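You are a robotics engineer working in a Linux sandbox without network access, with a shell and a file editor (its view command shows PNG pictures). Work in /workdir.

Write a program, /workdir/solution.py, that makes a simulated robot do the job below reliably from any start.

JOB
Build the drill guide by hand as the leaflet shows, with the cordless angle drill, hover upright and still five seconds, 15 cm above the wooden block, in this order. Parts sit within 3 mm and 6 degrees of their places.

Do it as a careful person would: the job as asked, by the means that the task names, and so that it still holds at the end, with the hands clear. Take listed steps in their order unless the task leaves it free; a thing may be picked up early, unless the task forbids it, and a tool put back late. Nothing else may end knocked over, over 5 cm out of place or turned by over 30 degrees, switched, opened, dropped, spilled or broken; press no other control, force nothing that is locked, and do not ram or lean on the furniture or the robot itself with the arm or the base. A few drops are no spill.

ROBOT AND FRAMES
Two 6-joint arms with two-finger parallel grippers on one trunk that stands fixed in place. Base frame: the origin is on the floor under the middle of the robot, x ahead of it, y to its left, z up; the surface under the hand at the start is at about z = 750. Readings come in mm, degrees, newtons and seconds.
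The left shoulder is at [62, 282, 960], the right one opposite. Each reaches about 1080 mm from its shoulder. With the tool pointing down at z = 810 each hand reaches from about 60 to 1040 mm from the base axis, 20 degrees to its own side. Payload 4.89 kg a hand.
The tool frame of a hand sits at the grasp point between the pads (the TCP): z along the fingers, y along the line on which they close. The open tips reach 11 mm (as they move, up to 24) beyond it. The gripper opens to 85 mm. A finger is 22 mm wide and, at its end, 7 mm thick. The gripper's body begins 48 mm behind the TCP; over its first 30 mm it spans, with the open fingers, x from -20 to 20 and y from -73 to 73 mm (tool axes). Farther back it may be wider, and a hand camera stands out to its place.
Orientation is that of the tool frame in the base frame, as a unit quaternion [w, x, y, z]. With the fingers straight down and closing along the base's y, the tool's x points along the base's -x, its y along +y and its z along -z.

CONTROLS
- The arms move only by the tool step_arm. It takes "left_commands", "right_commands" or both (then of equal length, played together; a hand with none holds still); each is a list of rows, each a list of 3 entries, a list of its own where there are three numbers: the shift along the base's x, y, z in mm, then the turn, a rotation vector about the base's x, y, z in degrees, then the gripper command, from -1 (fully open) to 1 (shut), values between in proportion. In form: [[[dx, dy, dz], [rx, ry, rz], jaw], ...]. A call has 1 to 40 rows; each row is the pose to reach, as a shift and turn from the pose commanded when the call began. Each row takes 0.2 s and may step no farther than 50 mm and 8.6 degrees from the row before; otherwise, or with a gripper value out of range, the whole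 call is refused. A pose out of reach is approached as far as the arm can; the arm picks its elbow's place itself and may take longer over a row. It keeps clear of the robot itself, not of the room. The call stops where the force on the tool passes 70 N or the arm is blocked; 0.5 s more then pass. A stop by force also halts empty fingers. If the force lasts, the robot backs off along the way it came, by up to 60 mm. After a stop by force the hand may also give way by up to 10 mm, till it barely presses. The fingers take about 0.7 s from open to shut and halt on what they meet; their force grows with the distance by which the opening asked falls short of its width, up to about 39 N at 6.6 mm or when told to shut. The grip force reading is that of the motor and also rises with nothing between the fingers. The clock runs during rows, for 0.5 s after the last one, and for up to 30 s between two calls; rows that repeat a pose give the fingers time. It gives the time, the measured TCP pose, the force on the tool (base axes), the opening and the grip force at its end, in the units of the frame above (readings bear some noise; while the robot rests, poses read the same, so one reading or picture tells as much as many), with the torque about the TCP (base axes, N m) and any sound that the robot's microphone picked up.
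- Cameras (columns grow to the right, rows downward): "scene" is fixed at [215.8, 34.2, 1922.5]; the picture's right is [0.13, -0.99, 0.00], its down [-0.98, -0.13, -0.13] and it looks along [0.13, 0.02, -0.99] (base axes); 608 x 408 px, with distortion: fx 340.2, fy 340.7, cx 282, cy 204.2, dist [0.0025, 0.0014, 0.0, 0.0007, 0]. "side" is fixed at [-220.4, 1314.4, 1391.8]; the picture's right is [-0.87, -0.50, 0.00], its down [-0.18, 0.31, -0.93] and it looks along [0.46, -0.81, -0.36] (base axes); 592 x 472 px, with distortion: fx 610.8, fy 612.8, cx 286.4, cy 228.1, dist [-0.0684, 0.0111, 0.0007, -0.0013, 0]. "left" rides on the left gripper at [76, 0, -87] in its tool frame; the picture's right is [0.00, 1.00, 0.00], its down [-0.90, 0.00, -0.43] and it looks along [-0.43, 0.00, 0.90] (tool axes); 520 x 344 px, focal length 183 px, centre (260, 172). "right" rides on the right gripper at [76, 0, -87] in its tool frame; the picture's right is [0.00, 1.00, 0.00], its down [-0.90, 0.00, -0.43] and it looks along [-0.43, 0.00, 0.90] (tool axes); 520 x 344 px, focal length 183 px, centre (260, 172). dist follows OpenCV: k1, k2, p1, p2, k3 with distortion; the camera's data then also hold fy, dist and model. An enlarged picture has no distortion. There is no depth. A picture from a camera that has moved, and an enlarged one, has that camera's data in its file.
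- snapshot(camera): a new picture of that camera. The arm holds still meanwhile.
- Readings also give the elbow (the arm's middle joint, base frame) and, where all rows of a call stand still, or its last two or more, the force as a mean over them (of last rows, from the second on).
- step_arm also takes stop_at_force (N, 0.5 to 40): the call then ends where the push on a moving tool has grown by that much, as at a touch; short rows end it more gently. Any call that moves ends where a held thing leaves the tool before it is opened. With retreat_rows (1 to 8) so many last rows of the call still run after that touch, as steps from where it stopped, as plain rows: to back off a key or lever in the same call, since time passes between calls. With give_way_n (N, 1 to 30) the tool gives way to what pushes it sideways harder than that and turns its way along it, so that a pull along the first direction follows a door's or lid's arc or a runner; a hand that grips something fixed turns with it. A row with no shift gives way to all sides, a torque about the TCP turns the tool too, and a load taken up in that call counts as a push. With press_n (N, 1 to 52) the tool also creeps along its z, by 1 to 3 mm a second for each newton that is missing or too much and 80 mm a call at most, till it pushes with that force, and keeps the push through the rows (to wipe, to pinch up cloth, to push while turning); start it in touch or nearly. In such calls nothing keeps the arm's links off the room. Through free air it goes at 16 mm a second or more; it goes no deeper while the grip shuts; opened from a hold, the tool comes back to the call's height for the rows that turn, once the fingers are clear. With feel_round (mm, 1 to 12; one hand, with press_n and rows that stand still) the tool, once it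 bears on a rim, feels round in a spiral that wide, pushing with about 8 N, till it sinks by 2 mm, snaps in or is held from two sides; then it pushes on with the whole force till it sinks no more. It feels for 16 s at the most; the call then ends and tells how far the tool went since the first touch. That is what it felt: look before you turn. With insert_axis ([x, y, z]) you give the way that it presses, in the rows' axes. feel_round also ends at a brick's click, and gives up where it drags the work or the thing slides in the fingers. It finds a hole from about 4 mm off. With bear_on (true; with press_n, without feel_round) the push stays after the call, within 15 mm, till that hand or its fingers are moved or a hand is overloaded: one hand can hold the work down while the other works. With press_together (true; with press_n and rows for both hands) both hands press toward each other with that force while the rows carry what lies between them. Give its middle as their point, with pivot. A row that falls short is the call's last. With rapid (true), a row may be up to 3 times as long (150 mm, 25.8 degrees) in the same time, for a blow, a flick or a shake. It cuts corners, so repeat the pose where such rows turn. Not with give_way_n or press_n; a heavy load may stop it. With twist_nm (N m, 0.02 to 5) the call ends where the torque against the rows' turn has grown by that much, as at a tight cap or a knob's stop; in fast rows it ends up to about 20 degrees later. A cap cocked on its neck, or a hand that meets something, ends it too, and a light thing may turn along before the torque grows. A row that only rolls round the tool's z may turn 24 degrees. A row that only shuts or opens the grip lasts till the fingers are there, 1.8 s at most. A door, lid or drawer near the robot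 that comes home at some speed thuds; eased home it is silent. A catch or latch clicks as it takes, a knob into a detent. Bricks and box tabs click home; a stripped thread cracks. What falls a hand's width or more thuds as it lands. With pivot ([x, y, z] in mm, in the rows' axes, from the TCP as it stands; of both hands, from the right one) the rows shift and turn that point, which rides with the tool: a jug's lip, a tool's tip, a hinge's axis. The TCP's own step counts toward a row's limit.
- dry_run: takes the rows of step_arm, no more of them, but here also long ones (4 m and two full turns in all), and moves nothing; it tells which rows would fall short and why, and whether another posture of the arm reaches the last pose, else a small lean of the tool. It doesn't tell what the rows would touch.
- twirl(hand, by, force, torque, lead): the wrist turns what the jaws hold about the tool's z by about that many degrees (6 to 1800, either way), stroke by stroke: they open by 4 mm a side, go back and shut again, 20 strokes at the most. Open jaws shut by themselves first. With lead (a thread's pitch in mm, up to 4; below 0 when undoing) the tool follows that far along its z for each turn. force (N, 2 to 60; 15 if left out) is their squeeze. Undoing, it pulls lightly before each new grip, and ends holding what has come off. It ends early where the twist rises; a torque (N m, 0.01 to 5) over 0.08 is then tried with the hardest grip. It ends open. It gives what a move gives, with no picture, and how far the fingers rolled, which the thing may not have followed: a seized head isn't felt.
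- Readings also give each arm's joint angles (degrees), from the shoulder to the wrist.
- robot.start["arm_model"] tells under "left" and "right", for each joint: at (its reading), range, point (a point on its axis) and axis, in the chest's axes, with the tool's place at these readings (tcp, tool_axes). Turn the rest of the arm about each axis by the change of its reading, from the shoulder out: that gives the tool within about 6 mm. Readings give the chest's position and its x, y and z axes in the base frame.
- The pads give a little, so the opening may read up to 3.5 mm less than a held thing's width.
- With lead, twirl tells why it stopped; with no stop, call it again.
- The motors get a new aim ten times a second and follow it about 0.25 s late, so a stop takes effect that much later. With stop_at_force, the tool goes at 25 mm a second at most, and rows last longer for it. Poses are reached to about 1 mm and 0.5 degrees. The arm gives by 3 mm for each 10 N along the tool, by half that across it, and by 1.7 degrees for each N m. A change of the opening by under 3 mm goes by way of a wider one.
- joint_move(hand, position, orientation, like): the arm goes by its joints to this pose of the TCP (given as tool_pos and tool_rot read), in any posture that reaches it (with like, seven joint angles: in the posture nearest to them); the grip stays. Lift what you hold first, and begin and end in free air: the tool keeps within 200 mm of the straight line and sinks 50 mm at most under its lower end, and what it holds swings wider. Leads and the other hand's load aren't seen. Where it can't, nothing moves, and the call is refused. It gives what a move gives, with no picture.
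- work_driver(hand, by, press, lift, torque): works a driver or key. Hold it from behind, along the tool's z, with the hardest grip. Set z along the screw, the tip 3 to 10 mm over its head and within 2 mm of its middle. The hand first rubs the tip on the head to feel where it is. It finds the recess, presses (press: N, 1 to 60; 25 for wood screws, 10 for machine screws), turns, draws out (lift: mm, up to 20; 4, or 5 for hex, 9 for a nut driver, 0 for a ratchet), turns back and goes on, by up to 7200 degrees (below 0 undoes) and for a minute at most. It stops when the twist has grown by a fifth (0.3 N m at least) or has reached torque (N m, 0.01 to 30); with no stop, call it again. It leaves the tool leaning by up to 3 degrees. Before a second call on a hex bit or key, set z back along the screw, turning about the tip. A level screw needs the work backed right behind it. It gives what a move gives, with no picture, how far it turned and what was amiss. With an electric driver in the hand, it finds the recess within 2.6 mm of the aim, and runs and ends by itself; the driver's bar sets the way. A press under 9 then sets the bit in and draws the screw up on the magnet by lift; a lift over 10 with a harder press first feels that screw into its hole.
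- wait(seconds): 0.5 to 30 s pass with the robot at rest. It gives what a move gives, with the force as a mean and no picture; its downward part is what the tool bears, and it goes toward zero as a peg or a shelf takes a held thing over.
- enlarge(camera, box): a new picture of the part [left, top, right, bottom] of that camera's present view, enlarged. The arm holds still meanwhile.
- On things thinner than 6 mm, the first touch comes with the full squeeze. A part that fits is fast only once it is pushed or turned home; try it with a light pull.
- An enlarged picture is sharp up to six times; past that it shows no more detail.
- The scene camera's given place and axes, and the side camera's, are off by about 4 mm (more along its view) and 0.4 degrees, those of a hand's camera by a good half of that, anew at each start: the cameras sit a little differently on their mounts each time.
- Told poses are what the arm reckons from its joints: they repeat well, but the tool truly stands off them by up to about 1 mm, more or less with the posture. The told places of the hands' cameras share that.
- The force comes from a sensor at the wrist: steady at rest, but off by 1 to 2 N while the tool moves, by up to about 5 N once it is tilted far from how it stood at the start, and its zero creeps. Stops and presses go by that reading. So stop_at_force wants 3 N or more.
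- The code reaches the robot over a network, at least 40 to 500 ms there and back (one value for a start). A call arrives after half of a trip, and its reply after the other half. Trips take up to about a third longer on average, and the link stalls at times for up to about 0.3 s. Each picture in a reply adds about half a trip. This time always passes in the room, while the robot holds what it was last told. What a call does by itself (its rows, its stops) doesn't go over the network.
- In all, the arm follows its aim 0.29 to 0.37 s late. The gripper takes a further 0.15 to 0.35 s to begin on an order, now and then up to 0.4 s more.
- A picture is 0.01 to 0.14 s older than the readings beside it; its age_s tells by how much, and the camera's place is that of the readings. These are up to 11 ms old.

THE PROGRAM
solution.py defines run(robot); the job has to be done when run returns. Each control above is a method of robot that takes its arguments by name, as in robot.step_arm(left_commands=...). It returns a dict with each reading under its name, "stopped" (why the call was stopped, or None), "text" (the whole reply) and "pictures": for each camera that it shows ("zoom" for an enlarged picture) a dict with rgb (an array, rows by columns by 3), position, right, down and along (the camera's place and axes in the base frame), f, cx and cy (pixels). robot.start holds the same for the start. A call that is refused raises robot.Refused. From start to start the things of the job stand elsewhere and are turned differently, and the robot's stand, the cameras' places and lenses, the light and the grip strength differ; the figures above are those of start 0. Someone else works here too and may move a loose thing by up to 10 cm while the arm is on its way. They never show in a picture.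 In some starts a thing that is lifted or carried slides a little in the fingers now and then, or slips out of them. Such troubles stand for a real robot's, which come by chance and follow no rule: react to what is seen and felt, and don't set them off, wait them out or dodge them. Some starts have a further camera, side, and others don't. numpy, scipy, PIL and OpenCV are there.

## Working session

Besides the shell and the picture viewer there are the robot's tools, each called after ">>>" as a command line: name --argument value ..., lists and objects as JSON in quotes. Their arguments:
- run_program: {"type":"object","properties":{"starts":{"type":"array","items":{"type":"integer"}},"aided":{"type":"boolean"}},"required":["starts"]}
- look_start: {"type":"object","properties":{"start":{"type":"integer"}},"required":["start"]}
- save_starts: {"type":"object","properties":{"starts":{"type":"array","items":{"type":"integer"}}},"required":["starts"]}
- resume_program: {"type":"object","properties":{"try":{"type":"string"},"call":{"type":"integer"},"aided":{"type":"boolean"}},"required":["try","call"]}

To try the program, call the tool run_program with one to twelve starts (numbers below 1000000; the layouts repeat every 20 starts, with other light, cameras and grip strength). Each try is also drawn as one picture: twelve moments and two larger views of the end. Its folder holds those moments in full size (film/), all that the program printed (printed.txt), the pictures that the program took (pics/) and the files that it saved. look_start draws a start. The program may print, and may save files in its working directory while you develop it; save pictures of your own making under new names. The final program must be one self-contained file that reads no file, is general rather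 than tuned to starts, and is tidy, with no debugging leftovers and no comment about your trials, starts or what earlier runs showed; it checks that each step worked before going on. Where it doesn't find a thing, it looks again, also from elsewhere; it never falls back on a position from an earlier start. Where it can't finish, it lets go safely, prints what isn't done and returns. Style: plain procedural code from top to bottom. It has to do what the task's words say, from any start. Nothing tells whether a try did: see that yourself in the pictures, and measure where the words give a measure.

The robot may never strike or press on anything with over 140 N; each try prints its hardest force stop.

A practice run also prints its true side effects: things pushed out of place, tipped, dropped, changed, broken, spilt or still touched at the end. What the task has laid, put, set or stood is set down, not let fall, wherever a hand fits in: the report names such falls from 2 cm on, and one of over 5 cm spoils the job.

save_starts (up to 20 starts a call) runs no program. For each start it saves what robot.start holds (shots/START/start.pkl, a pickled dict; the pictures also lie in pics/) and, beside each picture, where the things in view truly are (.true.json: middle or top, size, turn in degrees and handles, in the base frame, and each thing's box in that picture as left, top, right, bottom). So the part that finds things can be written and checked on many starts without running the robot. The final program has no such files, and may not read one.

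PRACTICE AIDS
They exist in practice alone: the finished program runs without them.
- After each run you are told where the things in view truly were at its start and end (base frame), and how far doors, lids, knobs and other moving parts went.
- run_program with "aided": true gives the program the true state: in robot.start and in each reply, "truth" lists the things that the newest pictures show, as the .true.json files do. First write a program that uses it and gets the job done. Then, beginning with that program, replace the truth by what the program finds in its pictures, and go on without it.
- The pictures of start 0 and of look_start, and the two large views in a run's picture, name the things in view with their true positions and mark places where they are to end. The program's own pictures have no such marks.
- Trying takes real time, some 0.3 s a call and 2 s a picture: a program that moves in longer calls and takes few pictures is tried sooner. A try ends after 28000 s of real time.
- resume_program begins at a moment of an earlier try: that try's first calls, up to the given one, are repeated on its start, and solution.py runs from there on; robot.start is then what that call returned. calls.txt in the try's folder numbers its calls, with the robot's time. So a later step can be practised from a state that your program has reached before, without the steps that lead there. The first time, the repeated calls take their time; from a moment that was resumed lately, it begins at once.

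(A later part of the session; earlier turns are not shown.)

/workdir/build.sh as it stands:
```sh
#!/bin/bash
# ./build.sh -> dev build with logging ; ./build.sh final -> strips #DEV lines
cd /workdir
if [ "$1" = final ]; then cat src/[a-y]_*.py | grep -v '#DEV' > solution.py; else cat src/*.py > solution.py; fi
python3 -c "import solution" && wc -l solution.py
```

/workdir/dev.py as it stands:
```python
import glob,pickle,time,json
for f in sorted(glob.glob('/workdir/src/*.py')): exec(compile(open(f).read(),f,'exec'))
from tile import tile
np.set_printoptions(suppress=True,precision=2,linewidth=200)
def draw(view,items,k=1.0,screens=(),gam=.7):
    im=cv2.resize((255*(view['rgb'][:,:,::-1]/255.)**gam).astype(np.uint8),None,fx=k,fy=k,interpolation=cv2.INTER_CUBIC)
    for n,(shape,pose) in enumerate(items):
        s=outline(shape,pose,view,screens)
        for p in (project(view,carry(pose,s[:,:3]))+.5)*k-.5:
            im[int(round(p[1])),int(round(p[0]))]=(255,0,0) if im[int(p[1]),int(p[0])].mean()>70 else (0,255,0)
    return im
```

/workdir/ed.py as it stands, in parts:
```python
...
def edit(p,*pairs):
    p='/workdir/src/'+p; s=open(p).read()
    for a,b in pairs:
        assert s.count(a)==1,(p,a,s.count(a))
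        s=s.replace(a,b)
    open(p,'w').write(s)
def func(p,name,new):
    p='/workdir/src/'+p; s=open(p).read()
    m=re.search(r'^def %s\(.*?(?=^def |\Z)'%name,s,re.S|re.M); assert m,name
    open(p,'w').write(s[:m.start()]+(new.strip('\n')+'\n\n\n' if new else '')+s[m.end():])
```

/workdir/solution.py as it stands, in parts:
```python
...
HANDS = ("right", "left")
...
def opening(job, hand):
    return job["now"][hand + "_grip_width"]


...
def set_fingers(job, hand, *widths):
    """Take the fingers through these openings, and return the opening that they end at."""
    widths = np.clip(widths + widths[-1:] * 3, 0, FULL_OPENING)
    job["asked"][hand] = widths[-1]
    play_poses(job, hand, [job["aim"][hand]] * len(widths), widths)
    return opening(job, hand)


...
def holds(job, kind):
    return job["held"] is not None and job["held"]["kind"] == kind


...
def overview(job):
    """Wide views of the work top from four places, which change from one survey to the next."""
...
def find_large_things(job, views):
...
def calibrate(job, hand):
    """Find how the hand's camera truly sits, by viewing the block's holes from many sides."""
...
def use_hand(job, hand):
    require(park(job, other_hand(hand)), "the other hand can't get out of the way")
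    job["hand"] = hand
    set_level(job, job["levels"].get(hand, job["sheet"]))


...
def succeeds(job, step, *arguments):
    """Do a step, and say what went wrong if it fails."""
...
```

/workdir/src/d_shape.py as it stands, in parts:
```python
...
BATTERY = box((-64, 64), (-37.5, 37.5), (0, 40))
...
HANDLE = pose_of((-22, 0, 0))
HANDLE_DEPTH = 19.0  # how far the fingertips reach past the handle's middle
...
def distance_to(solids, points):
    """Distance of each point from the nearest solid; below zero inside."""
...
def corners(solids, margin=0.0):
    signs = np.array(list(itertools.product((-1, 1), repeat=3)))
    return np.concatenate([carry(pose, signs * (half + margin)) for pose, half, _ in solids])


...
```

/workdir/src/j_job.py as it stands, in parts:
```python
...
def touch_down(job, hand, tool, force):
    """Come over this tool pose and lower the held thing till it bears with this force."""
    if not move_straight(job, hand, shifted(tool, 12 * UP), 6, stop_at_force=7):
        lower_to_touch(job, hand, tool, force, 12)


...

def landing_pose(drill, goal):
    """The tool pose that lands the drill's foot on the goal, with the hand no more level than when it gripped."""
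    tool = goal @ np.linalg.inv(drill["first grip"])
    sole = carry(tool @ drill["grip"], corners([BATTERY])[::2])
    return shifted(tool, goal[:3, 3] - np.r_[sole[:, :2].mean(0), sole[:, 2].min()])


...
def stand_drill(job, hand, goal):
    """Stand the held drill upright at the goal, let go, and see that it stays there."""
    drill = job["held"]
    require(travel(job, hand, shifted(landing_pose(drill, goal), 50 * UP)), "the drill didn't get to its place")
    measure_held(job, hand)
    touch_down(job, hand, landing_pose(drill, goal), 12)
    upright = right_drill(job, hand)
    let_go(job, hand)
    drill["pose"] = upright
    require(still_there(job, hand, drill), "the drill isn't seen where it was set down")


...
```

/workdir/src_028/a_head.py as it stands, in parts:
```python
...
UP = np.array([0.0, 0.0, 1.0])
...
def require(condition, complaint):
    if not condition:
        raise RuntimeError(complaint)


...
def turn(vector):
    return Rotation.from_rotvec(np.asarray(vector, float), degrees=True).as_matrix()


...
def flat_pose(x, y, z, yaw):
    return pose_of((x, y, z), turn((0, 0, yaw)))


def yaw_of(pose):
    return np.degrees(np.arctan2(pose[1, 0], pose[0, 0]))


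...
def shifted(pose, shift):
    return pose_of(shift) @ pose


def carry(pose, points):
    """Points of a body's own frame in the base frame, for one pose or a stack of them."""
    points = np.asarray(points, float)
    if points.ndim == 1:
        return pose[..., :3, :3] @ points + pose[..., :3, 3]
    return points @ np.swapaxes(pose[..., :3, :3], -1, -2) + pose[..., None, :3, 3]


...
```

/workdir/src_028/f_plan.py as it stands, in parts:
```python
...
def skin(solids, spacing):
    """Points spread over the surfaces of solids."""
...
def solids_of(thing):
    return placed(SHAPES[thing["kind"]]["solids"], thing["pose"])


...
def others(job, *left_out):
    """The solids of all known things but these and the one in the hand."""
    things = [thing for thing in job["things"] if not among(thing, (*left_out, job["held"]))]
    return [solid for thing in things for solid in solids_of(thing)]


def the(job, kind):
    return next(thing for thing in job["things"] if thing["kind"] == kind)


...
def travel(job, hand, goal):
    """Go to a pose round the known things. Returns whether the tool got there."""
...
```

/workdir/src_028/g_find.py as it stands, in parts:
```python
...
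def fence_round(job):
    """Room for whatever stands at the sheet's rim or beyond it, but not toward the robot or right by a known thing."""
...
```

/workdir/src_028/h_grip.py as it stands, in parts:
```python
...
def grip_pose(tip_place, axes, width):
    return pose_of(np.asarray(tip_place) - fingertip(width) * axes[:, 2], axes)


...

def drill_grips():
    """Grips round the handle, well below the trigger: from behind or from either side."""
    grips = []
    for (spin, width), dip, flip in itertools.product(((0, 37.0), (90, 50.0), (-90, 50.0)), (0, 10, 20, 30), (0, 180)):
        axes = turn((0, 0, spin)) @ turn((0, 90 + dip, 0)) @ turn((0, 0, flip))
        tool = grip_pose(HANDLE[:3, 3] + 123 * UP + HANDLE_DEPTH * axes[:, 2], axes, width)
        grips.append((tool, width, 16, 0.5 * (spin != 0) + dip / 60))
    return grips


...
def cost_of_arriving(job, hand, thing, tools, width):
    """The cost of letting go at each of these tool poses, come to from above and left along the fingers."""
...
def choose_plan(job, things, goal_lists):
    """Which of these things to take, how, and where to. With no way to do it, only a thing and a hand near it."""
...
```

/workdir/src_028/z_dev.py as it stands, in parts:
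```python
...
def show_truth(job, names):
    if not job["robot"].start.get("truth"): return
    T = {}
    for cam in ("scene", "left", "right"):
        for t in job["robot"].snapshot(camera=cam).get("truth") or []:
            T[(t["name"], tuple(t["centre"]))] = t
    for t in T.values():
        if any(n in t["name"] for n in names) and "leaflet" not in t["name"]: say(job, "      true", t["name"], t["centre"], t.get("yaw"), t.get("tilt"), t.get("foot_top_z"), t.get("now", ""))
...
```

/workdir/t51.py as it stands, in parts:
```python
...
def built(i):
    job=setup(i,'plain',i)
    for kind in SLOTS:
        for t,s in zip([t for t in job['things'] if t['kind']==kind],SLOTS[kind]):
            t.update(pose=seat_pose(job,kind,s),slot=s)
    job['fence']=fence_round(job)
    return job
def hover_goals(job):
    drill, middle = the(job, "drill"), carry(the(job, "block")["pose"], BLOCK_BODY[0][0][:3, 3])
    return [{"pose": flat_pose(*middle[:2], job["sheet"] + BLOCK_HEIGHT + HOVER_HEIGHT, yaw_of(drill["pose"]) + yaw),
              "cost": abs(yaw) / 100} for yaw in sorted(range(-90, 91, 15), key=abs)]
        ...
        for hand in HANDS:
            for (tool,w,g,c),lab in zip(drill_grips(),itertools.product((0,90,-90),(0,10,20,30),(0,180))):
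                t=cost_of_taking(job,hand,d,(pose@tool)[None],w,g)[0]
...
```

```bash
cd /workdir && grep -l "watched" runs/02[5-8]*/log.txt; for f in $(grep -l "watched" runs/02[678]*/log.txt); do echo == $f; grep -E "watched|landed|loose drill|take drill|TROUBLE|hover 1" $f | cut -c1-170; done | head -150
```

```text
runs/026_start116/log.txt
runs/026_start47/log.txt
runs/026_start64/log.txt
runs/026_start78/log.txt
runs/027_start116/log.txt
runs/027_start47/log.txt
runs/027_start65/log.txt
runs/028_start208/log.txt
== runs/026_start116/log.txt
  155 #53 loose drill (678.7 -39.9 762.2 y-65.5 l0.0) 0.6 was (678.9 -40.2 762.2 y-65.3 l0.0)
  155 #53 take drill right z [ 0.79  0.36 -0.5 ] in part [ 0.    0.87 -0.5 ] w 50.0 gap 16 cost 3.11 to (508.1 159.1 1000.4 y-65.3 l0.0)
  208 #59 watched [ 48.2   0.  -21.2  -9.7  18.5  -5.2] 0.26
  208 #59 hover 1 (468.5 141.3 970.8 y-54.9 l18.5) [-1.4, -1.9, -15.7] 51.5
  208 #59 TROUBLE the drill has slipped, and needs a new grip
  228 #62 watched [-6.5 -2.5 -5.4  2.3  0.6 -1.8] 0.41
  245 #64 TROUBLE the drill couldn't be stood in its place in this grip
  290 #96 loose drill (702.1 -68.2 762.2 y-65.7 l0.0) 0.61 was (702.1 -69.9 762.2 y-65.6 l0.0)
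  290 #96 take drill right z [ 0.79  0.36 -0.5 ] in part [ 0.    0.87 -0.5 ] w 50.0 gap 16 cost 4.51 to (507.2 158.6 1001.2 y-65.6 l0.0)
  312 #101 hover 1 (507.9 158.6 1000.6 y-66.3 l1.3) [-1.4, -1.5, -15.9] 50.7
  320 #102 hover 1.3 (508.3 158.6 1000.6 y-66.6 l1.3) [-1.0, -1.4, -15.7] 50.7
== runs/026_start47/log.txt
  162 #35 loose drill (728.0 10.8 762.5 y-65.1 l0.0) 0.65 was (727.4 11.0 762.5 y-65.1 l0.0)
  162 #35 take drill right z [ 0.79  0.36 -0.5 ] in part [ 0.    0.87 -0.5 ] w 50.0 gap 16 cost 3.69 to (556.1 211.0 1000.6 y-65.1 l0.0)
  200 #41 watched [ 39.9  -4.4 -27.5  -6.8  17.7  -5.9] 0.45
  200 #41 TROUBLE the drill has slipped, and needs a new grip
  223 #44 watched [-1.1 -2.9 -0.5 -0.8  0.1 -0.9] 0.52
  241 #46 TROUBLE the drill couldn't be stood in its place in this grip
  287 #62 loose drill (620.1 -23.0 762.4 y-62.4 l0.0) 0.53 was (619.4 -21.9 762.5 y-62.7 l0.0)
  287 #62 TROUBLE no hand can get at the drill
  335 #78 loose drill (620.1 -22.5 762.4 y-62.8 l0.0) 0.56 was (619.7 -22.1 762.5 y-62.6 l0.0)
  335 #78 TROUBLE no hand can get at the drill
  387 #94 loose drill (620.1 -22.6 762.5 y-62.7 l0.0) 0.57 was (620.2 -22.1 762.5 y-62.8 l0.0)
  387 #94 TROUBLE no hand can get at the drill
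  390 #94 TROUBLE no hand can get at the drill
== runs/026_start64/log.txt
  149 #35 loose drill (728.4 -90.2 762.0 y-65.4 l0.0) 0.62 was (727.7 -89.5 762.0 y-65.1 l0.0)
  149 #35 take drill right z [ 0.79  0.36 -0.5 ] in part [ 0.    0.87 -0.5 ] w 50.0 gap 16 cost 2.64 to (556.0 108.4 1001.1 y-65.1 l0.0)
  184 #41 watched [ 40.2  -3.1 -24.6  -7.8  17.7  -6.2] 0.46
  184 #41 TROUBLE the drill has slipped, and needs a new grip
  210 #44 watched [-4.2 -8.5  1.   0.9 -0.2 -1.7] 0.54
  225 #46 TROUBLE the drill couldn't be stood in its place in this grip
  270 #62 loose drill (730.9 -91.4 762.0 y-62.6 l0.0) 0.63 was (730.6 -90.9 762.0 y-62.4 l0.0)
  270 #62 take drill right z [ 0.77  0.4  -0.5 ] in part [ 0.    0.87 -0.5 ] w 50.0 gap 16 cost 2.86 to (556.0 108.4 1001.0 y-62.4 l0.0)
  294 #67 hover 1 (555.4 109.8 996.2 y-60.8 l1.4) [3.1, 2.6, -14.1] 50.9
  295 #68 hover 1 (555.6 107.6 1000.5 y-63.1 l0.8) [3.5, 1.6, -14.5] 50.9
  304 #69 hover 1.3 (555.6 108.2 1000.8 y-62.3 l0.3) [3.4, 1.3, -14.5] 50.9
== runs/026_start78/log.txt
  158 #35 loose drill (678.5 9.8 761.6 y-65.3 l0.0) 0.63 was (678.8 9.7 761.7 y-65.2 l0.0)
  158 #35 take drill right z [ 0.79  0.36 -0.5 ] in part [ 0.    0.87 -0.5 ] w 50.0 gap 16 cost 2.7 to (570.4 149.9 1000.1 y-65.2 l0.0)
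  207 #41 watched [ 37.2 -11.4 -24.7  -8.5  19.2  -7.9] 0.51
  207 #41 hover 1 (539.2 121.9 981.8 y-53.6 l19.4) [0.1, 1.9, -14.0] 50.8
  207 #41 TROUBLE the drill has slipped, and needs a new grip
  231 #44 watched [ 0.5  0.5 -0.9 -0.1  0.6  0.1] 0.53
  248 #46 TROUBLE the drill couldn't be stood in its place in this grip
  291 #62 loose drill (681.8 11.3 761.6 y-64.5 l0.0) 0.63 was (682.0 11.1 761.6 y-64.2 l0.0)
  291 #62 take drill right z [ 0.78  0.37 -0.5 ] in part [ 0.    0.87 -0.5 ] w 50.0 gap 16 cost 3.01 to (570.0 149.8 1000.6 y-64.2 l0.0)
  315 #67 hover 1 (570.8 150.3 1000.5 y-64.3 l0.2) [1.4, 0.9, -14.6] 50.8
  324 #68 hover 1.3 (570.9 150.2 1000.5 y-64.5 l0.2) [1.6, 0.9, -14.6] 50.8
== runs/027_start116/log.txt
  152 #53 loose drill (678.6 -39.8 762.3 y-65.5 l0.0) 0.59 was (678.7 -39.8 762.3 y-65.3 l0.0)
  152 #53 take drill right z [ 0.79  0.36 -0.5 ] in part [ 0.    0.87 -0.5 ] w 50.0 gap 16 cost 3.12 to (507.3 159.6 1000.5 y-65.3 l0.0)
  205 #59 watched [ 39.  -11.1 -20.1  -4.2  17.1  -6.4] 0.39
  205 #59 hover 1 (478.2 133.4 978.2 y-57.8 l17.5) [-1.7, -1.4, -15.5] 51.2
  205 #59 TROUBLE the drill has slipped, and needs a new grip
  226 #62 watched [-2.8  1.  -3.3 -3.5  1.1 -1.5] 0.58
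  247 #65 watched [ 3.1  1.4  0.8 -0.2  0.2  0.5] 0.57
  247 #65 landed (677.6 -38.9 772.0 y-54.0 l17.8) [-2.1, -1.5, -16.3]
  273 #68 watched [ 1.9 -1.  -2.   0.2  1.5 -0.5] 0.57
  273 #68 landed (675.2 -41.7 761.4 y-53.9 l1.7) [-3.3, -1.2, 3.4]
  340 #104 loose drill (678.1 -43.4 762.3 y-52.9 l0.0) 0.57 was (678.9 -44.3 762.3 y-52.6 l0.0)
  340 #104 take drill right z [ 0.69  0.52 -0.5 ] in part [ 0.    0.87 -0.5 ] w 50.0 gap 16 cost 4.12 to (506.7 159.2 1001.3 y-52.6 l0.0)
  363 #109 hover 1 (507.8 159.6 1000.6 y-53.0 l1.3) [-0.8, -1.9, -15.2] 51.2
  371 #110 hover 1.3 (508.1 159.2 1000.9 y-53.0 l1.5) [-2.2, -1.4, -15.5] 51.2
  382 #112 landed (676.8 -44.1 762.0 y-52.3 l0.9) [-0.7, -0.9, -10.9]
== runs/027_start47/log.txt
  160 #35 loose drill (728.0 10.8 762.5 y-65.2 l0.0) 0.66 was (727.5 11.0 762.5 y-65.2 l0.0)
  160 #35 take drill right z [ 0.79  0.36 -0.5 ] in part [ 0.    0.87 -0.5 ] w 50.0 gap 16 cost 3.7 to (555.7 210.8 1000.5 y-65.2 l0.0)
  197 #41 watched [ 39.9  -1.8 -24.1  -7.5  16.3  -5.9] 0.45
  197 #41 TROUBLE the drill has slipped, and needs a new grip
  223 #44 watched [-3.1 -7.3  2.3 -0.2 -0.5 -1.8] 0.53
  245 #47 watched [ 3.2 -0.1 -1.2  0.5  0.7  0.3] 0.55
  245 #47 landed (725.9 9.1 772.7 y-54.5 l17.4) [0.2, 0.1, -13.6]
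  269 #50 watched [ 0.5  0.8 -4.7  0.3  2.7 -0.3] 0.5
  269 #50 landed (720.9 6.9 764.3 y-54.3 l2.9) [1.0, 2.6, 4.6]
  337 #68 loose drill (726.6 5.9 762.5 y-52.5 l0.0) 0.64 was (726.9 5.8 762.5 y-52.3 l0.0)
  337 #68 take drill right z [ 0.69  0.53 -0.5 ] in part [ 0.    0.87 -0.5 ] w 50.0 gap 16 cost 3.44 to (555.7 210.2 1001.5 y-52.3 l0.0)
  363 #73 hover 1 (555.4 209.9 1000.9 y-53.1 l0.3) [1.5, 0.6, -14.7] 50.8
  372 #74 hover 1.3 (555.4 209.9 1000.9 y-53.2 l0.1) [1.4, 0.3, -14.4] 50.8
  385 #76 landed (727.1 6.0 762.1 y-52.5 l0.5) [0.7, 1.9, -11.4]
== runs/027_start65/log.txt
  139 #35 loose drill (805.6 -154.9 762.3 y-110.5 l0.0) 0.59 was (804.0 -154.4 762.3 y-109.4 l0.0)
  139 #35 take drill left z [ 0.81 -0.3  -0.5 ] in part [ 0.    0.87 -0.5 ] w 50.0 gap 16 cost 2.97 to (823.0 106.7 1001.3 y-109.4 l0.0)
  193 #41 watched [ 40.7  -3.8 -28.   -7.   17.3  -3.9] 0.57
  193 #41 hover 1 (779.4 118.6 981.3 y-101.4 l17.5) [0.4, -3.6, -14.6] 49.7
  193 #41 TROUBLE the drill has slipped, and needs a new grip
  214 #44 watched [1.7 2.1 7.4 0.6 0.3 0.5] 0.6
  236 #47 watched [ 0.2  0.7 -0.2 -0.6  0.4  0.2] 0.62
  236 #47 landed (804.3 -155.3 772.3 y-102.6 l18.8) [0.7, -3.0, -10.5]
  263 #50 watched [ 1.4 -2.9 -0.5 -2.6 -0.1 -2.1] 0.62
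  263 #50 landed (801.6 -156.6 760.7 y-99.1 l0.3) [1.0, -5.9, 5.1]
  327 #68 loose drill (801.4 -159.3 762.3 y-98.4 l0.0) 0.6 was (800.2 -158.1 762.3 y-97.8 l0.0)
  327 #68 take drill left z [ 0.86 -0.13 -0.5 ] in part [ 0.    0.87 -0.5 ] w 50.0 gap 16 cost 2.76 to (822.8 106.8 1001.3 y-97.8 l0.0)
  356 #73 hover 1 (822.4 107.7 997.9 y-97.9 l1.9) [1.4, -4.0, -14.5] 50.9
  358 #74 hover 1 (822.2 106.9 1001.0 y-98.0 l0.5) [1.4, -3.9, -14.8] 50.9
  366 #75 hover 1.3 (823.0 107.1 1001.2 y-97.9 l0.4) [1.3, -3.4, -15.2] 50.9
  378 #77 landed (800.7 -157.5 764.2 y-97.0 l1.2) [2.2, -3.1, -15.0]
== runs/028_start208/log.txt
  489 #85 loose drill (678.5 -90.9 762.4 y-65.6 l0.0) 0.58 was (679.2 -91.5 762.5 y-65.2 l0.0)
  489 #85 take drill right z [ 0.79  0.36 -0.5 ] in part [ 0.    0.87 -0.5 ] w 50.0 gap 16 cost 2.69 to (505.6 109.3 1000.8 y-65.2 l0.0)
  523 #91 watched [ 49.4  -2.7 -33.9 -10.7  22.9  -7.6] 0.32
  523 #91 TROUBLE the drill has slipped, and needs a new grip
  544 #94 watched [-10.7 -16.4   2.3   0.2  -1.   -4.6] 0.57
  570 #97 watched [ 2.2 -0.7  0.8  0.2  0.1  0. ] 0.55
  570 #97 landed (678.9 -92.3 779.0 y-50.5 l22.6) [-1.3, 4.1, -15.3]
  594 #100 watched [  1.    1.4 -12.5   1.2   4.7  -0.2] 0.54
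  594 #100 landed (668.5 -97.7 767.4 y-51.4 l4.9) [-3.4, 7.5, 5.1]
  614 #103 watched [ 0.2 -2.1  0.9  0.9 -0.2 -0.1] 0.56
  614 #103 landed (669.2 -100.3 761.8 y-52.1 l0.6) [-1.9, 7.1, 14.4]
  627 #105 TROUBLE the drill stands off its place
  680 #113 loose drill (671.3 -103.1 762.5 y-52.1 l0.0) 0.52 was (672.3 -104.1 762.5 y-52.1 l0.0)
  680 #113 take drill right z [ 0.68  0.53 -0.5 ] in part [ 0.    0.87 -0.5 ] w 50.0 gap 16 cost 3.75 to (505.6 109.3 1001.5 y-52.1 l0.0)
  710 #118 hover 1 (504.8 109.1 1000.8 y-51.9 l0.2) [-1.3, 3.3, -15.8] 50.7
  718 #119 hover 1.3 (504.8 108.8 1000.7 y-52.0 l0.3) [-1.2, 3.4, -16.0] 50.7
  729 #121 landed (677.7 -91.3 761.6 y-65.2 l1.0) [-1.7, 4.7, -13.1]
```

```bash
cd /workdir && diff -rq src src_028; rm -rf src_029 && cp -r src src_029 && cat ed.py && python3 - <<'EOF'
from ed import *
func('j_job.py','landing_pose','''def landing_pose(job, hand, goal):
    """The tool pose that lands the drill's foot on the goal, with the hand no more level than when it gripped.

    A twist between the fingers is undone as far as the arm has room for it.
    """
    drill = job["held"]
    twist = yaw_of(np.linalg.inv(drill["first grip"]) @ drill["grip"])
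    for share in (1, 0.7, 0.4, 0):
        tool = goal @ flat_pose(0, 0, 0, -share * twist) @ np.linalg.inv(drill["first grip"])
        sole = carry(tool @ drill["grip"], corners([BATTERY])[::2])
        tool = shifted(tool, goal[:3, 3] - np.r_[sole[:, :2].mean(0), sole[:, 2].min()])
        if np.isfinite(cost_of_arriving(job, hand, drill, tool[None], drill["width"])[0]):
            break
    return tool
''')
edit('j_job.py',('''    require(travel(job, hand, shifted(landing_pose(drill, goal), 50 * UP)), "the drill didn't get to its place")''','''    require(travel(job, hand, shifted(landing_pose(job, hand, goal), 50 * UP)), "the drill didn't get to its place")'''),
 ('touch_down(job, hand, landing_pose(drill, goal), 12)','touch_down(job, hand, landing_pose(job, hand, goal), 12)'))
func('h_grip.py','drill_grips','''def drill_grips():
    """Grips round the handle, well below the trigger: from behind or from either side, and if need be askew."""
    grips, sides = [], ((0, 37.0), (90, 50.0), (-90, 50.0))
    for (spin, width), skew, dip, flip in itertools.product(sides, (0, -11, 11, -22, 22), (0, 10, 20, 30), (0, 180)):
        axes = turn((0, 0, spin + skew)) @ turn((0, 90 + dip, 0)) @ turn((0, 0, flip))
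        tool = grip_pose(HANDLE[:3, 3] + 123 * UP + HANDLE_DEPTH * axes[:, 2], axes, width)
        grips.append((tool, width, 16, 0.5 * (spin != 0) + abs(skew) / 3 + dip / 60))
    return grips
''')
EOF
cat > t54.py <<'EOF'
exec(open('/workdir/t51.py').read().split("if __name__=='__main__':\n    job=built(0)")[0])
def lab(p):
    if 'tool' not in p: return 'NONE'
    z=p['tool'][:3,2]; return '%s%d/%d(%.1f)'%(p['hand'][0],round(np.degrees(np.arctan2(z[1],z[0]))),round(np.degrees(np.arcsin(-z[2]))),p['cost'])
mode=sys.argv[1]
for i in map(int,sys.argv[2:]):
    job=built(i); job['alone']=True; d=the(job,'drill'); home=d['pose']; rng=np.random.default_rng(i); out=[]; t=time.time()
    for k in range(7):
        if mode=='twist':
            tw=(-25,-12,0,6,12,18,25)[k]; d['pose']=shifted(home@flat_pose(0,0,0,tw),np.r_[rng.uniform(-15,15,2),0]*(tw!=0)); job["drill's place"]=home; l='%d'%tw
        else:
            a=k*60+rng.uniform(0,60); s=turn((0,0,a))@(rng.uniform(50,100),0,0); tw=rng.uniform(-25,25); d['pose']=shifted(home@flat_pose(0,0,0,tw),s); l='%d,%d,%d'%(*s[:2],tw); job["drill's place"]=home if k%2 else None
            if distance_to(others(job,d),skin(solids_of(d),15)).min()<5: continue
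        job['fence']=fence_round(job)
        out.append(l+':'+lab(choose_plan(job,[d],[hover_goals(job)])))
    print(i,'%.0fs'%(time.time()-t),' '.join(out),flush=True)
EOF
(OMP_NUM_THREADS=1 python3 t54.py twist 0 1 2 3 4 5 6 8 11 13 14 15 18 > /tmp/a.txt 2>&1 &  OMP_NUM_THREADS=1 python3 t54.py move 0 1 2 3 4 5 6 8 11 13 14 15 18 > /tmp/b.txt 2>&1; wait); cat /tmp/a.txt /tmp/b.txt
```

```text
Files src/d_shape.py and src_028/d_shape.py differ
Files src/j_job.py and src_028/j_job.py differ
import re
def edit(p,*pairs):
    p='/workdir/src/'+p; s=open(p).read()
    for a,b in pairs:
        assert s.count(a)==1,(p,a,s.count(a))
        s=s.replace(a,b)
    open(p,'w').write(s)
def func(p,name,new):
    p='/workdir/src/'+p; s=open(p).read()
    m=re.search(r'^def %s\(.*?(?=^def |\Z)'%name,s,re.S|re.M); assert m,name
    open(p,'w').write(s[:m.start()]+(new.strip('\n')+'\n\n\n' if new else '')+s[m.end():])
0 2s -25:r90/30(3.2) -12:r90/30(2.9) 0:r90/30(2.8) 6:r90/30(2.9) 12:r90/30(3.0) 18:r79/30(7.2) 25:r68/30(10.8)
1 2s -25:r90/30(3.3) -12:r90/30(3.0) 0:r90/30(2.8) 6:r90/30(3.0) 12:r79/30(6.8) 18:r79/30(6.9) 25:r79/30(7.3)
2 1s -25:r90/30(3.3) -12:r90/30(2.9) 0:r90/30(2.8) 6:r90/30(3.2) 12:r90/30(3.2) 18:r79/30(7.1) 25:r79/30(7.3)
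3 1s -25:r90/30(3.0) -12:r90/30(2.9) 0:r90/30(2.8) 6:r90/30(3.0) 12:r90/30(3.4) 18:r90/30(3.8) 25:r79/30(7.2)
4 1s -25:r90/30(3.0) -12:r90/30(2.9) 0:r90/30(2.8) 6:r90/30(3.1) 12:r90/30(3.2) 18:r79/30(6.9) 25:r79/30(7.1)
5 2s -25:l90/30(4.0) -12:l90/30(3.1) 0:r90/30(3.6) 6:r90/30(3.3) 12:r90/30(3.2) 18:r90/30(3.0) 25:r90/30(2.9)
6 2s -25:r90/30(3.2) -12:r90/30(2.9) 0:r90/30(2.8) 6:r90/30(3.1) 12:r90/30(4.0) 18:r90/30(3.9) 25:r79/30(7.1)
8 1s -25:r90/30(3.2) -12:r90/30(3.0) 0:r90/30(2.9) 6:r90/30(3.1) 12:r90/30(3.4) 18:r79/30(7.0) 25:r68/30(10.7)
11 1s -25:r90/30(3.1) -12:r90/30(3.1) 0:r90/30(2.9) 6:r90/30(3.2) 12:r90/30(3.2) 18:r90/30(3.9) 25:r79/30(7.5)
13 1s -25:r90/30(3.4) -12:r90/30(3.1) 0:r90/30(2.9) 6:r90/30(3.3) 12:r90/30(3.1) 18:r90/30(3.8) 25:r79/30(7.7)
14 1s -25:r90/30(3.2) -12:r90/30(3.0) 0:r90/30(2.9) 6:r90/30(2.9) 12:r90/30(3.3) 18:r79/30(7.1) 25:r79/30(7.3)
15 1s -25:r90/30(3.1) -12:r90/30(2.9) 0:r90/30(2.8) 6:r90/30(3.0) 12:r90/30(3.0) 18:r90/30(3.7) 25:r79/30(7.1)
18 1s -25:r90/30(3.2) -12:r90/30(2.9) 0:r90/30(2.8) 6:r90/30(2.9) 12:r90/30(3.8) 18:r79/30(6.8) 25:r79/30(7.1)
0 1s 49,39,-22:r90/20(2.8) 43,79,20:r90/30(2.7) -79,34,2:r90/30(2.7) -50,-75,-24:r90/30(3.1) 18,-48,11:r79/30(7.3) 60,-70,2:r79/30(7.2) 67,21,-23:r90/20(2.4)
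1 1s 83,49,-17:r90/20(2.2) -29,58,-3:r90/30(2.9) -69,12,2:r90/30(2.7) -87,-2,1:r90/30(2.9) -15,-88,-9:r90/30(3.6) 47,-30,-4:r90/30(3.0) 61,13,12:r90/30(3.1)
2 1s 62,17,15:r90/30(3.1) 33,72,11:r90/30(2.6) -34,39,-11:r90/30(2.8) -60,-49,-17:r90/30(3.1) -5,-83,-3:l90/30(5.9) 91,-36,9:r79/30(7.0) 54,23,-7:r90/20(2.2)
3 1s 61,5,15:r90/30(3.1) -4,54,-3:r90/30(2.8) -49,30,11:r90/30(2.7) -69,-8,0:r90/30(3.0) -5,-79,11:r68/30(10.8) 64,-2,7:r90/30(3.0) 48,43,-24:r90/20(2.8)
4 1s 41,63,23:r90/30(2.7) 34,72,-6:r90/30(2.7) -57,12,18:r90/30(3.5) -80,-51,-1:r90/30(3.5) -6,-89,24:r11/30(7.9) 77,-60,21:r68/30(11.6) 79,14,10:r90/30(2.8)
5 1s 11,51,-5:r90/30(4.4) -42,30,-22:l90/30(3.3) -41,-71,-13:l90/30(2.8) -6,-98,19:r90/20(1.9) 68,-11,0:r90/30(3.5) 40,34,2:r90/30(3.1)
6 1s 56,35,-6:r90/20(2.1) -62,22,8:r90/30(2.7) -52,-6,17:r79/30(7.0) -48,-86,16:l-90/30(4.0) 51,-11,-14:r90/30(2.9) 45,55,6:r90/20(1.9)
8 1s 93,33,-9:r90/20(2.0) -57,38,-19:r90/30(2.9) -54,-29,-12:r90/30(3.1) -19,-56,15:r-11/30(11.3) 51,-35,4:r90/30(3.5) 66,48,20:r90/30(2.8)
11 1s 74,10,5:r90/30(2.7) 27,50,21:r90/30(3.0) -31,46,22:r90/30(2.9) -54,-41,0:r90/30(3.6) 10,-62,-18:r90/30(2.9) 81,-18,0:r90/30(3.0) 50,58,24:r90/30(2.8)
13 1s 57,72,15:r90/20(2.0) 13,52,22:r90/30(3.0) -46,19,20:r90/30(3.5) -33,-55,15:r68/30(11.1) -30,-65,15:l-79/30(8.2) 61,-44,-19:r90/30(3.0) 49,56,-12:r90/20(2.9)
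14 1s 43,52,10:r90/20(2.3) -83,21,-1:r90/30(2.8) -72,-49,-21:r90/30(3.1) 13,-85,-5:l90/30(5.9) 53,-30,7:r90/30(3.9) 34,55,-1:r90/20(2.6)
15 1s 67,60,-7:r90/20(2.1) -64,19,-2:r90/30(2.7) -46,-75,17:r68/30(11.8) 5,-96,-24:r90/30(2.9) 69,-8,-13:r90/30(2.8) 82,51,-8:r90/20(2.0)
18 1s -65,-8,11:r90/30(3.6) 39,-85,22:r22/30(11.4) 45,-74,8:r68/30(10.9)
```

```bash
cd /workdir && cat hov.py && cat > hook_skew.py <<'EOF'

_move=move_straight
def move_straight(job,hand,goal,step=40.,**o):
    if holds(job,'drill') and step==10 and not o and job.pop('loosen',0):
        set_fingers(job,hand,56,50.5)
        r=_move(job,hand,goal,step); say(job,'loose lift',opening(job,hand),job['now'][hand+'_gripper_force'],job['now'][hand+'_force'])
        set_fingers(job,hand,0)
        return r
    return _move(job,hand,goal,step,**o)
_dg=drill_grips; SKEW=[None]
def drill_grips():
    g=_dg()
    if SKEW[0] is None: return g
    return [(t,w,gap,c+(0 if abs(np.degrees(np.arctan2(t[1,2],t[0,2]))-90-SKEW[0])<1 else 30)) for t,w,gap,c in g]
def work(job):
    find_large_things(job, overview(job))
    for hand in HANDS: use_hand(job, hand); calibrate(job, hand)
    odd=int(job['robot'].start['left_tool_pos'][0])%2
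    for skew,loosen in ((-22 if odd else -11,0),(None,1),(-11 if odd else -22,0),(-11,1)):
        say(job,'=== PHASE',skew,loosen); job['hovered']=False; job['loosen']=loosen; SKEW[0]=skew
        for _ in range(3):
            find_large_things(job, overview(job))
            ok=succeeds(job,hover_drill)
            if not ok: succeeds(job,free_hand)
            show_truth(job,('angle drill','trigger'))
            SKEW[0]=None
            if ok: break
    for hand in HANDS: succeeds(job, park, hand)
EOF
./build.sh && cat hook_skew.py >> solution.py && python3 -c "import solution"
```

```text
from dev import *
import sys
for f in sorted(sum([glob.glob(f'runs/{r}*/log.pkl') for r in sys.argv[1:]],[])):
    L=pickle.load(open(f,'rb'))['log']; out=[]
    for i,v in enumerate(L[:-1]):
        if v['tag']=='held drill' and 'result' in v:
            t=[t for t in v['truth'] or [] if t['name']=='cordless angle drill']; g=v['result'] if 'result' in v else the(L[i+1],'drill')['grip']; p=v['tool']@g
            if t: out.append('%d z%d t%d/%.0f e%s'%(i,t[0]['foot_top_z'][0],t[0]['tilt'],lean_of(p),(carry(p,(-2.5,0,194))-t[0]['centre']).round().astype(int).tolist()))
    print(f[5:-8],' | '.join(out).replace(', ',','))
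2018 solution.py
```

>>> run_program --starts '[320,42,65,53,48,71]' --aided true

```text
start 320: the program ran to its end; ended at 962 s after 382 calls; force stops 0; side effects: none; picture: runs/030_start320/film.png
truly, at the start (base frame, mm): guide post middle [508.0, -100.0, 773.0], turned 77.0 degrees; guide post middle [611.0, 62.0, 799.0], turned -45.0 degrees; guide bar middle [323.0, -183.0, 779.0], turned 63.0 degrees; gold drill bushing middle [475.0, 55.0, 779.0], turned -26.0 degrees; black drill bushing middle [422.0, 88.0, 779.0], turned 149.0 degrees; gold drill bushing middle [465.0, -145.0, 779.0], turned -77.0 degrees; cordless angle drill middle [728.0, 12.0, 956.0], turned -65.0 degrees; wooden block middle [556.0, 208.0, 806.0], turned 90.0 degrees; gold drill bit middle [755.0, -45.0, 1074.0], turned -35.0 degrees; drill chuck middle [737.0, -6.0, 1074.0], turned to -0.0 degrees (shut 0.0, open 360.0); drill direction switch middle [725.0, 20.0, 974.0], slid to -0.0 (shut -5.0, open 5.0); bar clamp middle [424.0, 305.0, 681.0], turned 152.0 degrees; drill guide leaflet middle [569.0, 572.0, 883.0], turned -92.0 degrees; guide parts board middle [385.0, -60.0, 781.0], turned -90.0 degrees; masking tape strip middle [802.0, 409.0, 750.0], turned 170.0 degrees; plywood sheet middle [582.0, -9.0, 756.0], turned 90.0 degrees
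truly, at the end (base frame, mm): guide post middle [508.0, -100.0, 773.0], turned 77.0 degrees; guide post middle [611.0, 62.0, 799.0], turned -45.0 degrees; guide bar middle [323.0, -184.0, 779.0], turned 63.0 degrees; gold drill bushing middle [475.0, 55.0, 779.0], turned -26.0 degrees; black drill bushing middle [422.0, 88.0, 779.0], turned 149.0 degrees; gold drill bushing middle [465.0, -145.0, 779.0], turned -77.0 degrees; cordless angle drill middle [726.0, -3.0, 956.0], turned -63.0 degrees; wooden block middle [557.0, 207.0, 806.0], turned 90.0 degrees; drill guide leaflet middle [569.0, 572.0, 883.0], turned -92.0 degrees
truly, parts that move: drill chuck turns from 0 (shut) to 360 (open) degrees: -0 at the start, -0 to -0 on the way, 0 at the end; drill direction switch slides from -5 (shut) to 5 (open) mm: -0 at the start, -0 to -0 on the way, 0 at the end; drill trigger slides from 0 (shut) to 7 (open) mm: -0 at the start, -0 to 1 on the way, -0 at the end; sliding clamp jaw slides from 0 (shut) to 135 (open) mm: 41.7 at the start, 41.7 to 41.7 on the way, 41.7 at the end; clamp pump lever turns from 0 (shut) to 19 (open) degrees: -0 at the start, -0 to -0 on the way, -0 at the end
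Trouble: the drill has slipped, and needs a new grip
Trouble: the drill has slipped, and needs a new grip
Trouble: the drill has slipped, and needs a new grip

start 42: the program ran to its end; ended at 908 s after 385 calls; force stops 0; side effects: none; picture: runs/030_start42/film.png
truly, at the start (base frame, mm): guide post middle [655.0, 124.0, 799.0], turned 40.0 degrees; guide post middle [639.0, -97.0, 799.0], turned 118.0 degrees; guide bar middle [313.0, -71.0, 785.0], turned 100.0 degrees; gold drill bushing middle [411.0, -217.0, 779.0], turned 175.0 degrees; black drill bushing middle [548.0, -85.0, 779.0], turned 39.0 degrees; gold drill bushing middle [554.0, -170.0, 779.0], turned 20.0 degrees; cordless angle drill middle [678.0, 12.0, 956.0], turned -65.0 degrees; wooden block middle [506.0, 208.0, 806.0], turned 90.0 degrees; gold drill bit middle [705.0, -45.0, 1074.0], turned -36.0 degrees; drill chuck middle [687.0, -6.0, 1074.0], turned to -0.0 degrees (shut 0.0, open 360.0); drill direction switch middle [675.0, 20.0, 974.0], slid to -0.0 (shut -5.0, open 5.0); drill trigger middle [680.0, 8.0, 941.0], slid to -0.0 (shut 0.0, open 7.0); drill guide leaflet middle [533.0, 598.0, 883.0], turned -91.0 degrees; masking tape strip middle [752.0, 409.0, 750.0], turned 170.0 degrees; bar clamp middle [374.0, 305.0, 681.0], turned 152.0 degrees; masking tape strip middle [762.0, 507.0, 750.0], turned 172.0 degrees
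truly, at the end (base frame, mm): guide post middle [655.0, 124.0, 799.0], turned 40.0 degrees; guide post middle [639.0, -97.0, 799.0], turned 118.0 degrees; guide bar middle [313.0, -71.0, 785.0], turned 100.0 degrees; gold drill bushing middle [411.0, -217.0, 779.0], turned 175.0 degrees; black drill bushing middle [548.0, -85.0, 779.0], turned 39.0 degrees; gold drill bushing middle [554.0, -170.0, 779.0], turned 20.0 degrees; cordless angle drill middle [689.0, 0.0, 956.0], turned -63.0 degrees; wooden block middle [506.0, 208.0, 806.0], turned 90.0 degrees; drill guide leaflet middle [533.0, 598.0, 883.0], turned -91.0 degrees
truly, parts that move: drill chuck turns from 0 (shut) to 360 (open) degrees: -0 at the start, -0 to -0 on the way, -0 at the end; drill direction switch slides from -5 (shut) to 5 (open) mm: -0 at the start, -0 to 5 on the way, 5 at the end; drill trigger slides from 0 (shut) to 7 (open) mm: -0 at the start, -0 to 0.3 on the way, -0 at the end; sliding clamp jaw slides from 0 (shut) to 135 (open) mm: 41.7 at the start, 41.7 to 41.7 on the way, 41.7 at the end
Trouble: the drill has slipped, and needs a new grip
Trouble: the drill has slipped, and needs a new grip
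Trouble: the drill isn't seen where it was set down
Trouble: the drill has slipped, and needs a new grip

start 65: the program ran to its end; ended at 833 s after 328 calls; force stops 0; side effects: none; picture: runs/030_start65/film.png
truly, at the start (base frame, mm): guide post middle [660.0, 98.0, 799.0], turned -29.0 degrees; guide post middle [628.0, -69.0, 799.0], turned 177.0 degrees; guide bar middle [374.0, 22.0, 776.0], turned -142.0 degrees; gold drill bushing middle [711.0, -9.0, 779.0], turned 172.0 degrees; black drill bushing middle [721.0, 85.0, 779.0], turned -109.0 degrees; gold drill bushing middle [739.0, -62.0, 779.0], turned 90.0 degrees; cordless angle drill middle [806.0, -153.0, 956.0], turned -110.0 degrees; wooden block middle [823.0, 107.0, 806.0], turned 45.0 degrees; gold drill bit middle [785.0, -212.0, 1074.0], turned -80.0 degrees; drill chuck middle [800.0, -172.0, 1074.0], turned to -0.0 degrees (shut 0.0, open 360.0); drill direction switch middle [809.0, -145.0, 974.0], slid to -0.0 (shut -5.0, open 5.0); drill trigger middle [805.0, -157.0, 941.0], slid to -0.0 (shut 0.0, open 7.0); guide parts board middle [513.0, 39.0, 781.0], turned -135.0 degrees
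truly, at the end (base frame, mm): guide post middle [660.0, 98.0, 799.0], turned -29.0 degrees; guide post middle [628.0, -69.0, 799.0], turned 177.0 degrees; guide bar middle [375.0, 21.0, 772.0], turned -141.0 degrees; gold drill bushing middle [711.0, -9.0, 779.0], turned 172.0 degrees; black drill bushing middle [721.0, 85.0, 779.0], turned -109.0 degrees; gold drill bushing middle [739.0, -62.0, 779.0], turned 90.0 degrees; cordless angle drill middle [803.0, -156.0, 956.0], turned -107.0 degrees; wooden block middle [823.0, 107.0, 806.0], turned 45.0 degrees
truly, parts that move: drill chuck turns from 0 (shut) to 360 (open) degrees: -0 at the start, -0 to -0 on the way, -0 at the end; drill direction switch slides from -5 (shut) to 5 (open) mm: -0 at the start, -0 to -0 on the way, 0 at the end; drill trigger slides from 0 (shut) to 7 (open) mm: -0 at the start, -0 to 0.6 on the way, -0 at the end; sliding clamp jaw slides from 0 (shut) to 135 (open) mm: 41.7 at the start, 41.7 to 41.7 on the way, 41.7 at the end; clamp release button slides from 0 (shut) to 5 (open) mm: -0 at the start, -0 to -0 on the way, -0 at the end; clamp pump lever turns from 0 (shut) to 19 (open) degrees: -0 at the start, -0 to -0 on the way, -0 at the end
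Trouble: the drill has slipped, and needs a new grip
Trouble: the drill has slipped, and needs a new grip

start 53: the program ran to its end; ended at 849 s after 321 calls; force stops 0; side effects: none; picture: runs/030_start53/film.png
truly, at the start (base frame, mm): guide post middle [382.0, -163.0, 799.0], turned 73.0 degrees; guide post middle [427.0, 12.0, 799.0], turned -45.0 degrees; guide bar middle [262.0, -35.0, 779.0], turned 95.0 degrees; gold drill bushing middle [560.0, 116.0, 779.0], turned -50.0 degrees; black drill bushing middle [494.0, 122.0, 779.0], turned 124.0 degrees; gold drill bushing middle [467.0, -12.0, 779.0], turned -173.0 degrees; cordless angle drill middle [678.0, 62.0, 956.0], turned -65.0 degrees; wooden block middle [455.0, 207.0, 806.0], turned -92.0 degrees; drill chuck middle [687.0, 44.0, 1074.0], turned to -0.0 degrees (shut 0.0, open 360.0); gold drill bit middle [705.0, 5.0, 1074.0], turned -34.0 degrees; drill direction switch middle [675.0, 70.0, 974.0], slid to -0.0 (shut -5.0, open 5.0); drill trigger middle [680.0, 58.0, 941.0], slid to -0.0 (shut 0.0, open 7.0); bar clamp middle [374.0, 355.0, 681.0], turned 152.0 degrees; two amp-hour battery pack middle [679.0, 60.0, 798.0], turned -65.0 degrees
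truly, at the end (base frame, mm): guide post middle [382.0, -163.0, 799.0], turned 73.0 degrees; guide post middle [427.0, 12.0, 799.0], turned -45.0 degrees; guide bar middle [262.0, -35.0, 779.0], turned 95.0 degrees; gold drill bushing middle [560.0, 116.0, 779.0], turned -50.0 degrees; black drill bushing middle [494.0, 122.0, 779.0], turned 125.0 degrees; gold drill bushing middle [467.0, -12.0, 779.0], turned -173.0 degrees; cordless angle drill middle [671.0, 57.0, 956.0], turned -59.0 degrees; wooden block middle [455.0, 207.0, 806.0], turned -92.0 degrees; drill guide leaflet middle [510.0, 657.0, 883.0], turned -100.0 degrees
truly, parts that move: drill chuck turns from 0 (shut) to 360 (open) degrees: -0 at the start, -0 to -0 on the way, -0 at the end; drill direction switch slides from -5 (shut) to 5 (open) mm: -0 at the start, -0 to -0 on the way, 0 at the end; drill trigger slides from 0 (shut) to 7 (open) mm: -0 at the start, -0 to 0.6 on the way, -0 at the end; sliding clamp jaw slides from 0 (shut) to 135 (open) mm: 41.7 at the start, 41.7 to 41.7 on the way, 41.7 at the end
Trouble: the drill has slipped, and needs a new grip
Trouble: the drill has slipped, and needs a new grip

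start 48: the program ran to its end; ended at 847 s after 321 calls; force stops 0; side effects: none; picture: runs/030_start48/film.png
truly, at the start (base frame, mm): guide post middle [537.0, -24.0, 799.0], turned 63.0 degrees; guide post middle [445.0, -36.0, 799.0], turned -139.0 degrees; guide bar middle [266.0, -275.0, 775.0], turned 104.0 degrees; gold drill bushing middle [623.0, -211.0, 779.0], turned -102.0 degrees; black drill bushing middle [420.0, -176.0, 779.0], turned -155.0 degrees; gold drill bushing middle [501.0, -263.0, 779.0], turned 140.0 degrees; cordless angle drill middle [678.0, -88.0, 956.0], turned -65.0 degrees; wooden block middle [506.0, 108.0, 806.0], turned 90.0 degrees; drill chuck middle [687.0, -106.0, 1074.0], turned to -0.0 degrees (shut 0.0, open 360.0); drill direction switch middle [675.0, -80.0, 974.0], slid to -0.0 (shut -5.0, open 5.0); gold drill bit middle [705.0, -145.0, 1074.0], turned -35.0 degrees; drill trigger middle [680.0, -92.0, 941.0], slid to -0.0 (shut 0.0, open 7.0); bar clamp middle [374.0, 205.0, 681.0], turned 152.0 degrees; two amp-hour battery pack middle [679.0, -90.0, 798.0], turned -65.0 degrees
truly, at the end (base frame, mm): guide post middle [537.0, -24.0, 799.0], turned 64.0 degrees; guide post middle [445.0, -36.0, 799.0], turned -139.0 degrees; guide bar middle [263.0, -277.0, 774.0], turned 103.0 degrees; gold drill bushing middle [623.0, -211.0, 779.0], turned -102.0 degrees; black drill bushing middle [420.0, -176.0, 779.0], turned -155.0 degrees; gold drill bushing middle [501.0, -263.0, 779.0], turned 140.0 degrees; cordless angle drill middle [678.0, -93.0, 956.0], turned -64.0 degrees; wooden block middle [506.0, 108.0, 806.0], turned 90.0 degrees; drill guide leaflet middle [491.0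, 486.0, 883.0], turned -87.0 degrees
truly, parts that move: drill chuck turns from 0 (shut) to 360 (open) degrees: -0 at the start, -0 to -0 on the way, -0 at the end; drill direction switch slides from -5 (shut) to 5 (open) mm: -0 at the start, -0 to -0 on the way, 0 at the end; drill trigger slides from 0 (shut) to 7 (open) mm: -0 at the start, -0 to 0.2 on the way, -0 at the end; sliding clamp jaw slides from 0 (shut) to 135 (open) mm: 41.7 at the start, 41.7 to 41.7 on the way, 41.7 at the end
Trouble: the drill has slipped, and needs a new grip
Trouble: the drill has slipped, and needs a new grip

start 71: the program ran to its end; ended at 821 s after 325 calls; force stops 0; side effects: none; picture: runs/030_start71/film.png
truly, at the start (base frame, mm): guide post middle [526.0, -116.0, 799.0], turned 55.0 degrees; guide post middle [579.0, -279.0, 799.0], turned -104.0 degrees; guide bar middle [289.0, -188.0, 785.0], turned 109.0 degrees; gold drill bushing middle [515.0, -227.0, 779.0], turned -59.0 degrees; black drill bushing middle [572.0, -64.0, 779.0], turned 126.0 degrees; gold drill bushing middle [406.0, -365.0, 771.0], turned -18.0 degrees; cordless angle drill middle [678.0, -137.0, 956.0], turned -65.0 degrees; wooden block middle [506.0, 58.0, 806.0], turned 90.0 degrees; gold drill bit middle [705.0, -195.0, 1074.0], turned -36.0 degrees; drill chuck middle [687.0, -156.0, 1074.0], turned to -0.0 degrees (shut 0.0, open 360.0); drill direction switch middle [675.0, -130.0, 974.0], slid to -0.0 (shut -5.0, open 5.0); drill trigger middle [680.0, -141.0, 941.0], slid to -0.0 (shut 0.0, open 7.0); two amp-hour battery pack middle [679.0, -140.0, 798.0], turned -65.0 degrees; bar clamp middle [374.0, 155.0, 681.0], turned 152.0 degrees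; plywood sheet middle [532.0, -158.0, 756.0], turned 90.0 degrees; drill guide leaflet middle [486.0, 434.0, 883.0], turned -93.0 degrees
truly, at the end (base frame, mm): guide post middle [526.0, -116.0, 799.0], turned 55.0 degrees; guide post middle [579.0, -279.0, 799.0], turned -104.0 degrees; guide bar middle [289.0, -188.0, 785.0], turned 109.0 degrees; gold drill bushing middle [515.0, -227.0, 779.0], turned -59.0 degrees; black drill bushing middle [572.0, -64.0, 779.0], turned 126.0 degrees; gold drill bushing middle [406.0, -365.0, 771.0], turned -18.0 degrees; cordless angle drill middle [681.0, -144.0, 956.0], turned -60.0 degrees; wooden block middle [506.0, 58.0, 806.0], turned 90.0 degrees; drill guide leaflet middle [486.0, 434.0, 883.0], turned -93.0 degrees
truly, parts that move: drill chuck turns from 0 (shut) to 360 (open) degrees: -0 at the start, -0 to -0 on the way, 0 at the end; drill direction switch slides from -5 (shut) to 5 (open) mm: -0 at the start, -0 to -0 on the way, 0 at the end; drill trigger slides from 0 (shut) to 7 (open) mm: -0 at the start, -0 to 0.7 on the way, -0 at the end; sliding clamp jaw slides from 0 (shut) to 135 (open) mm: 41.7 at the start, 41.7 to 41.7 on the way, 41.7 at the end
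Trouble: the drill has slipped, and needs a new grip
Trouble: the drill has slipped, and needs a new grip
```

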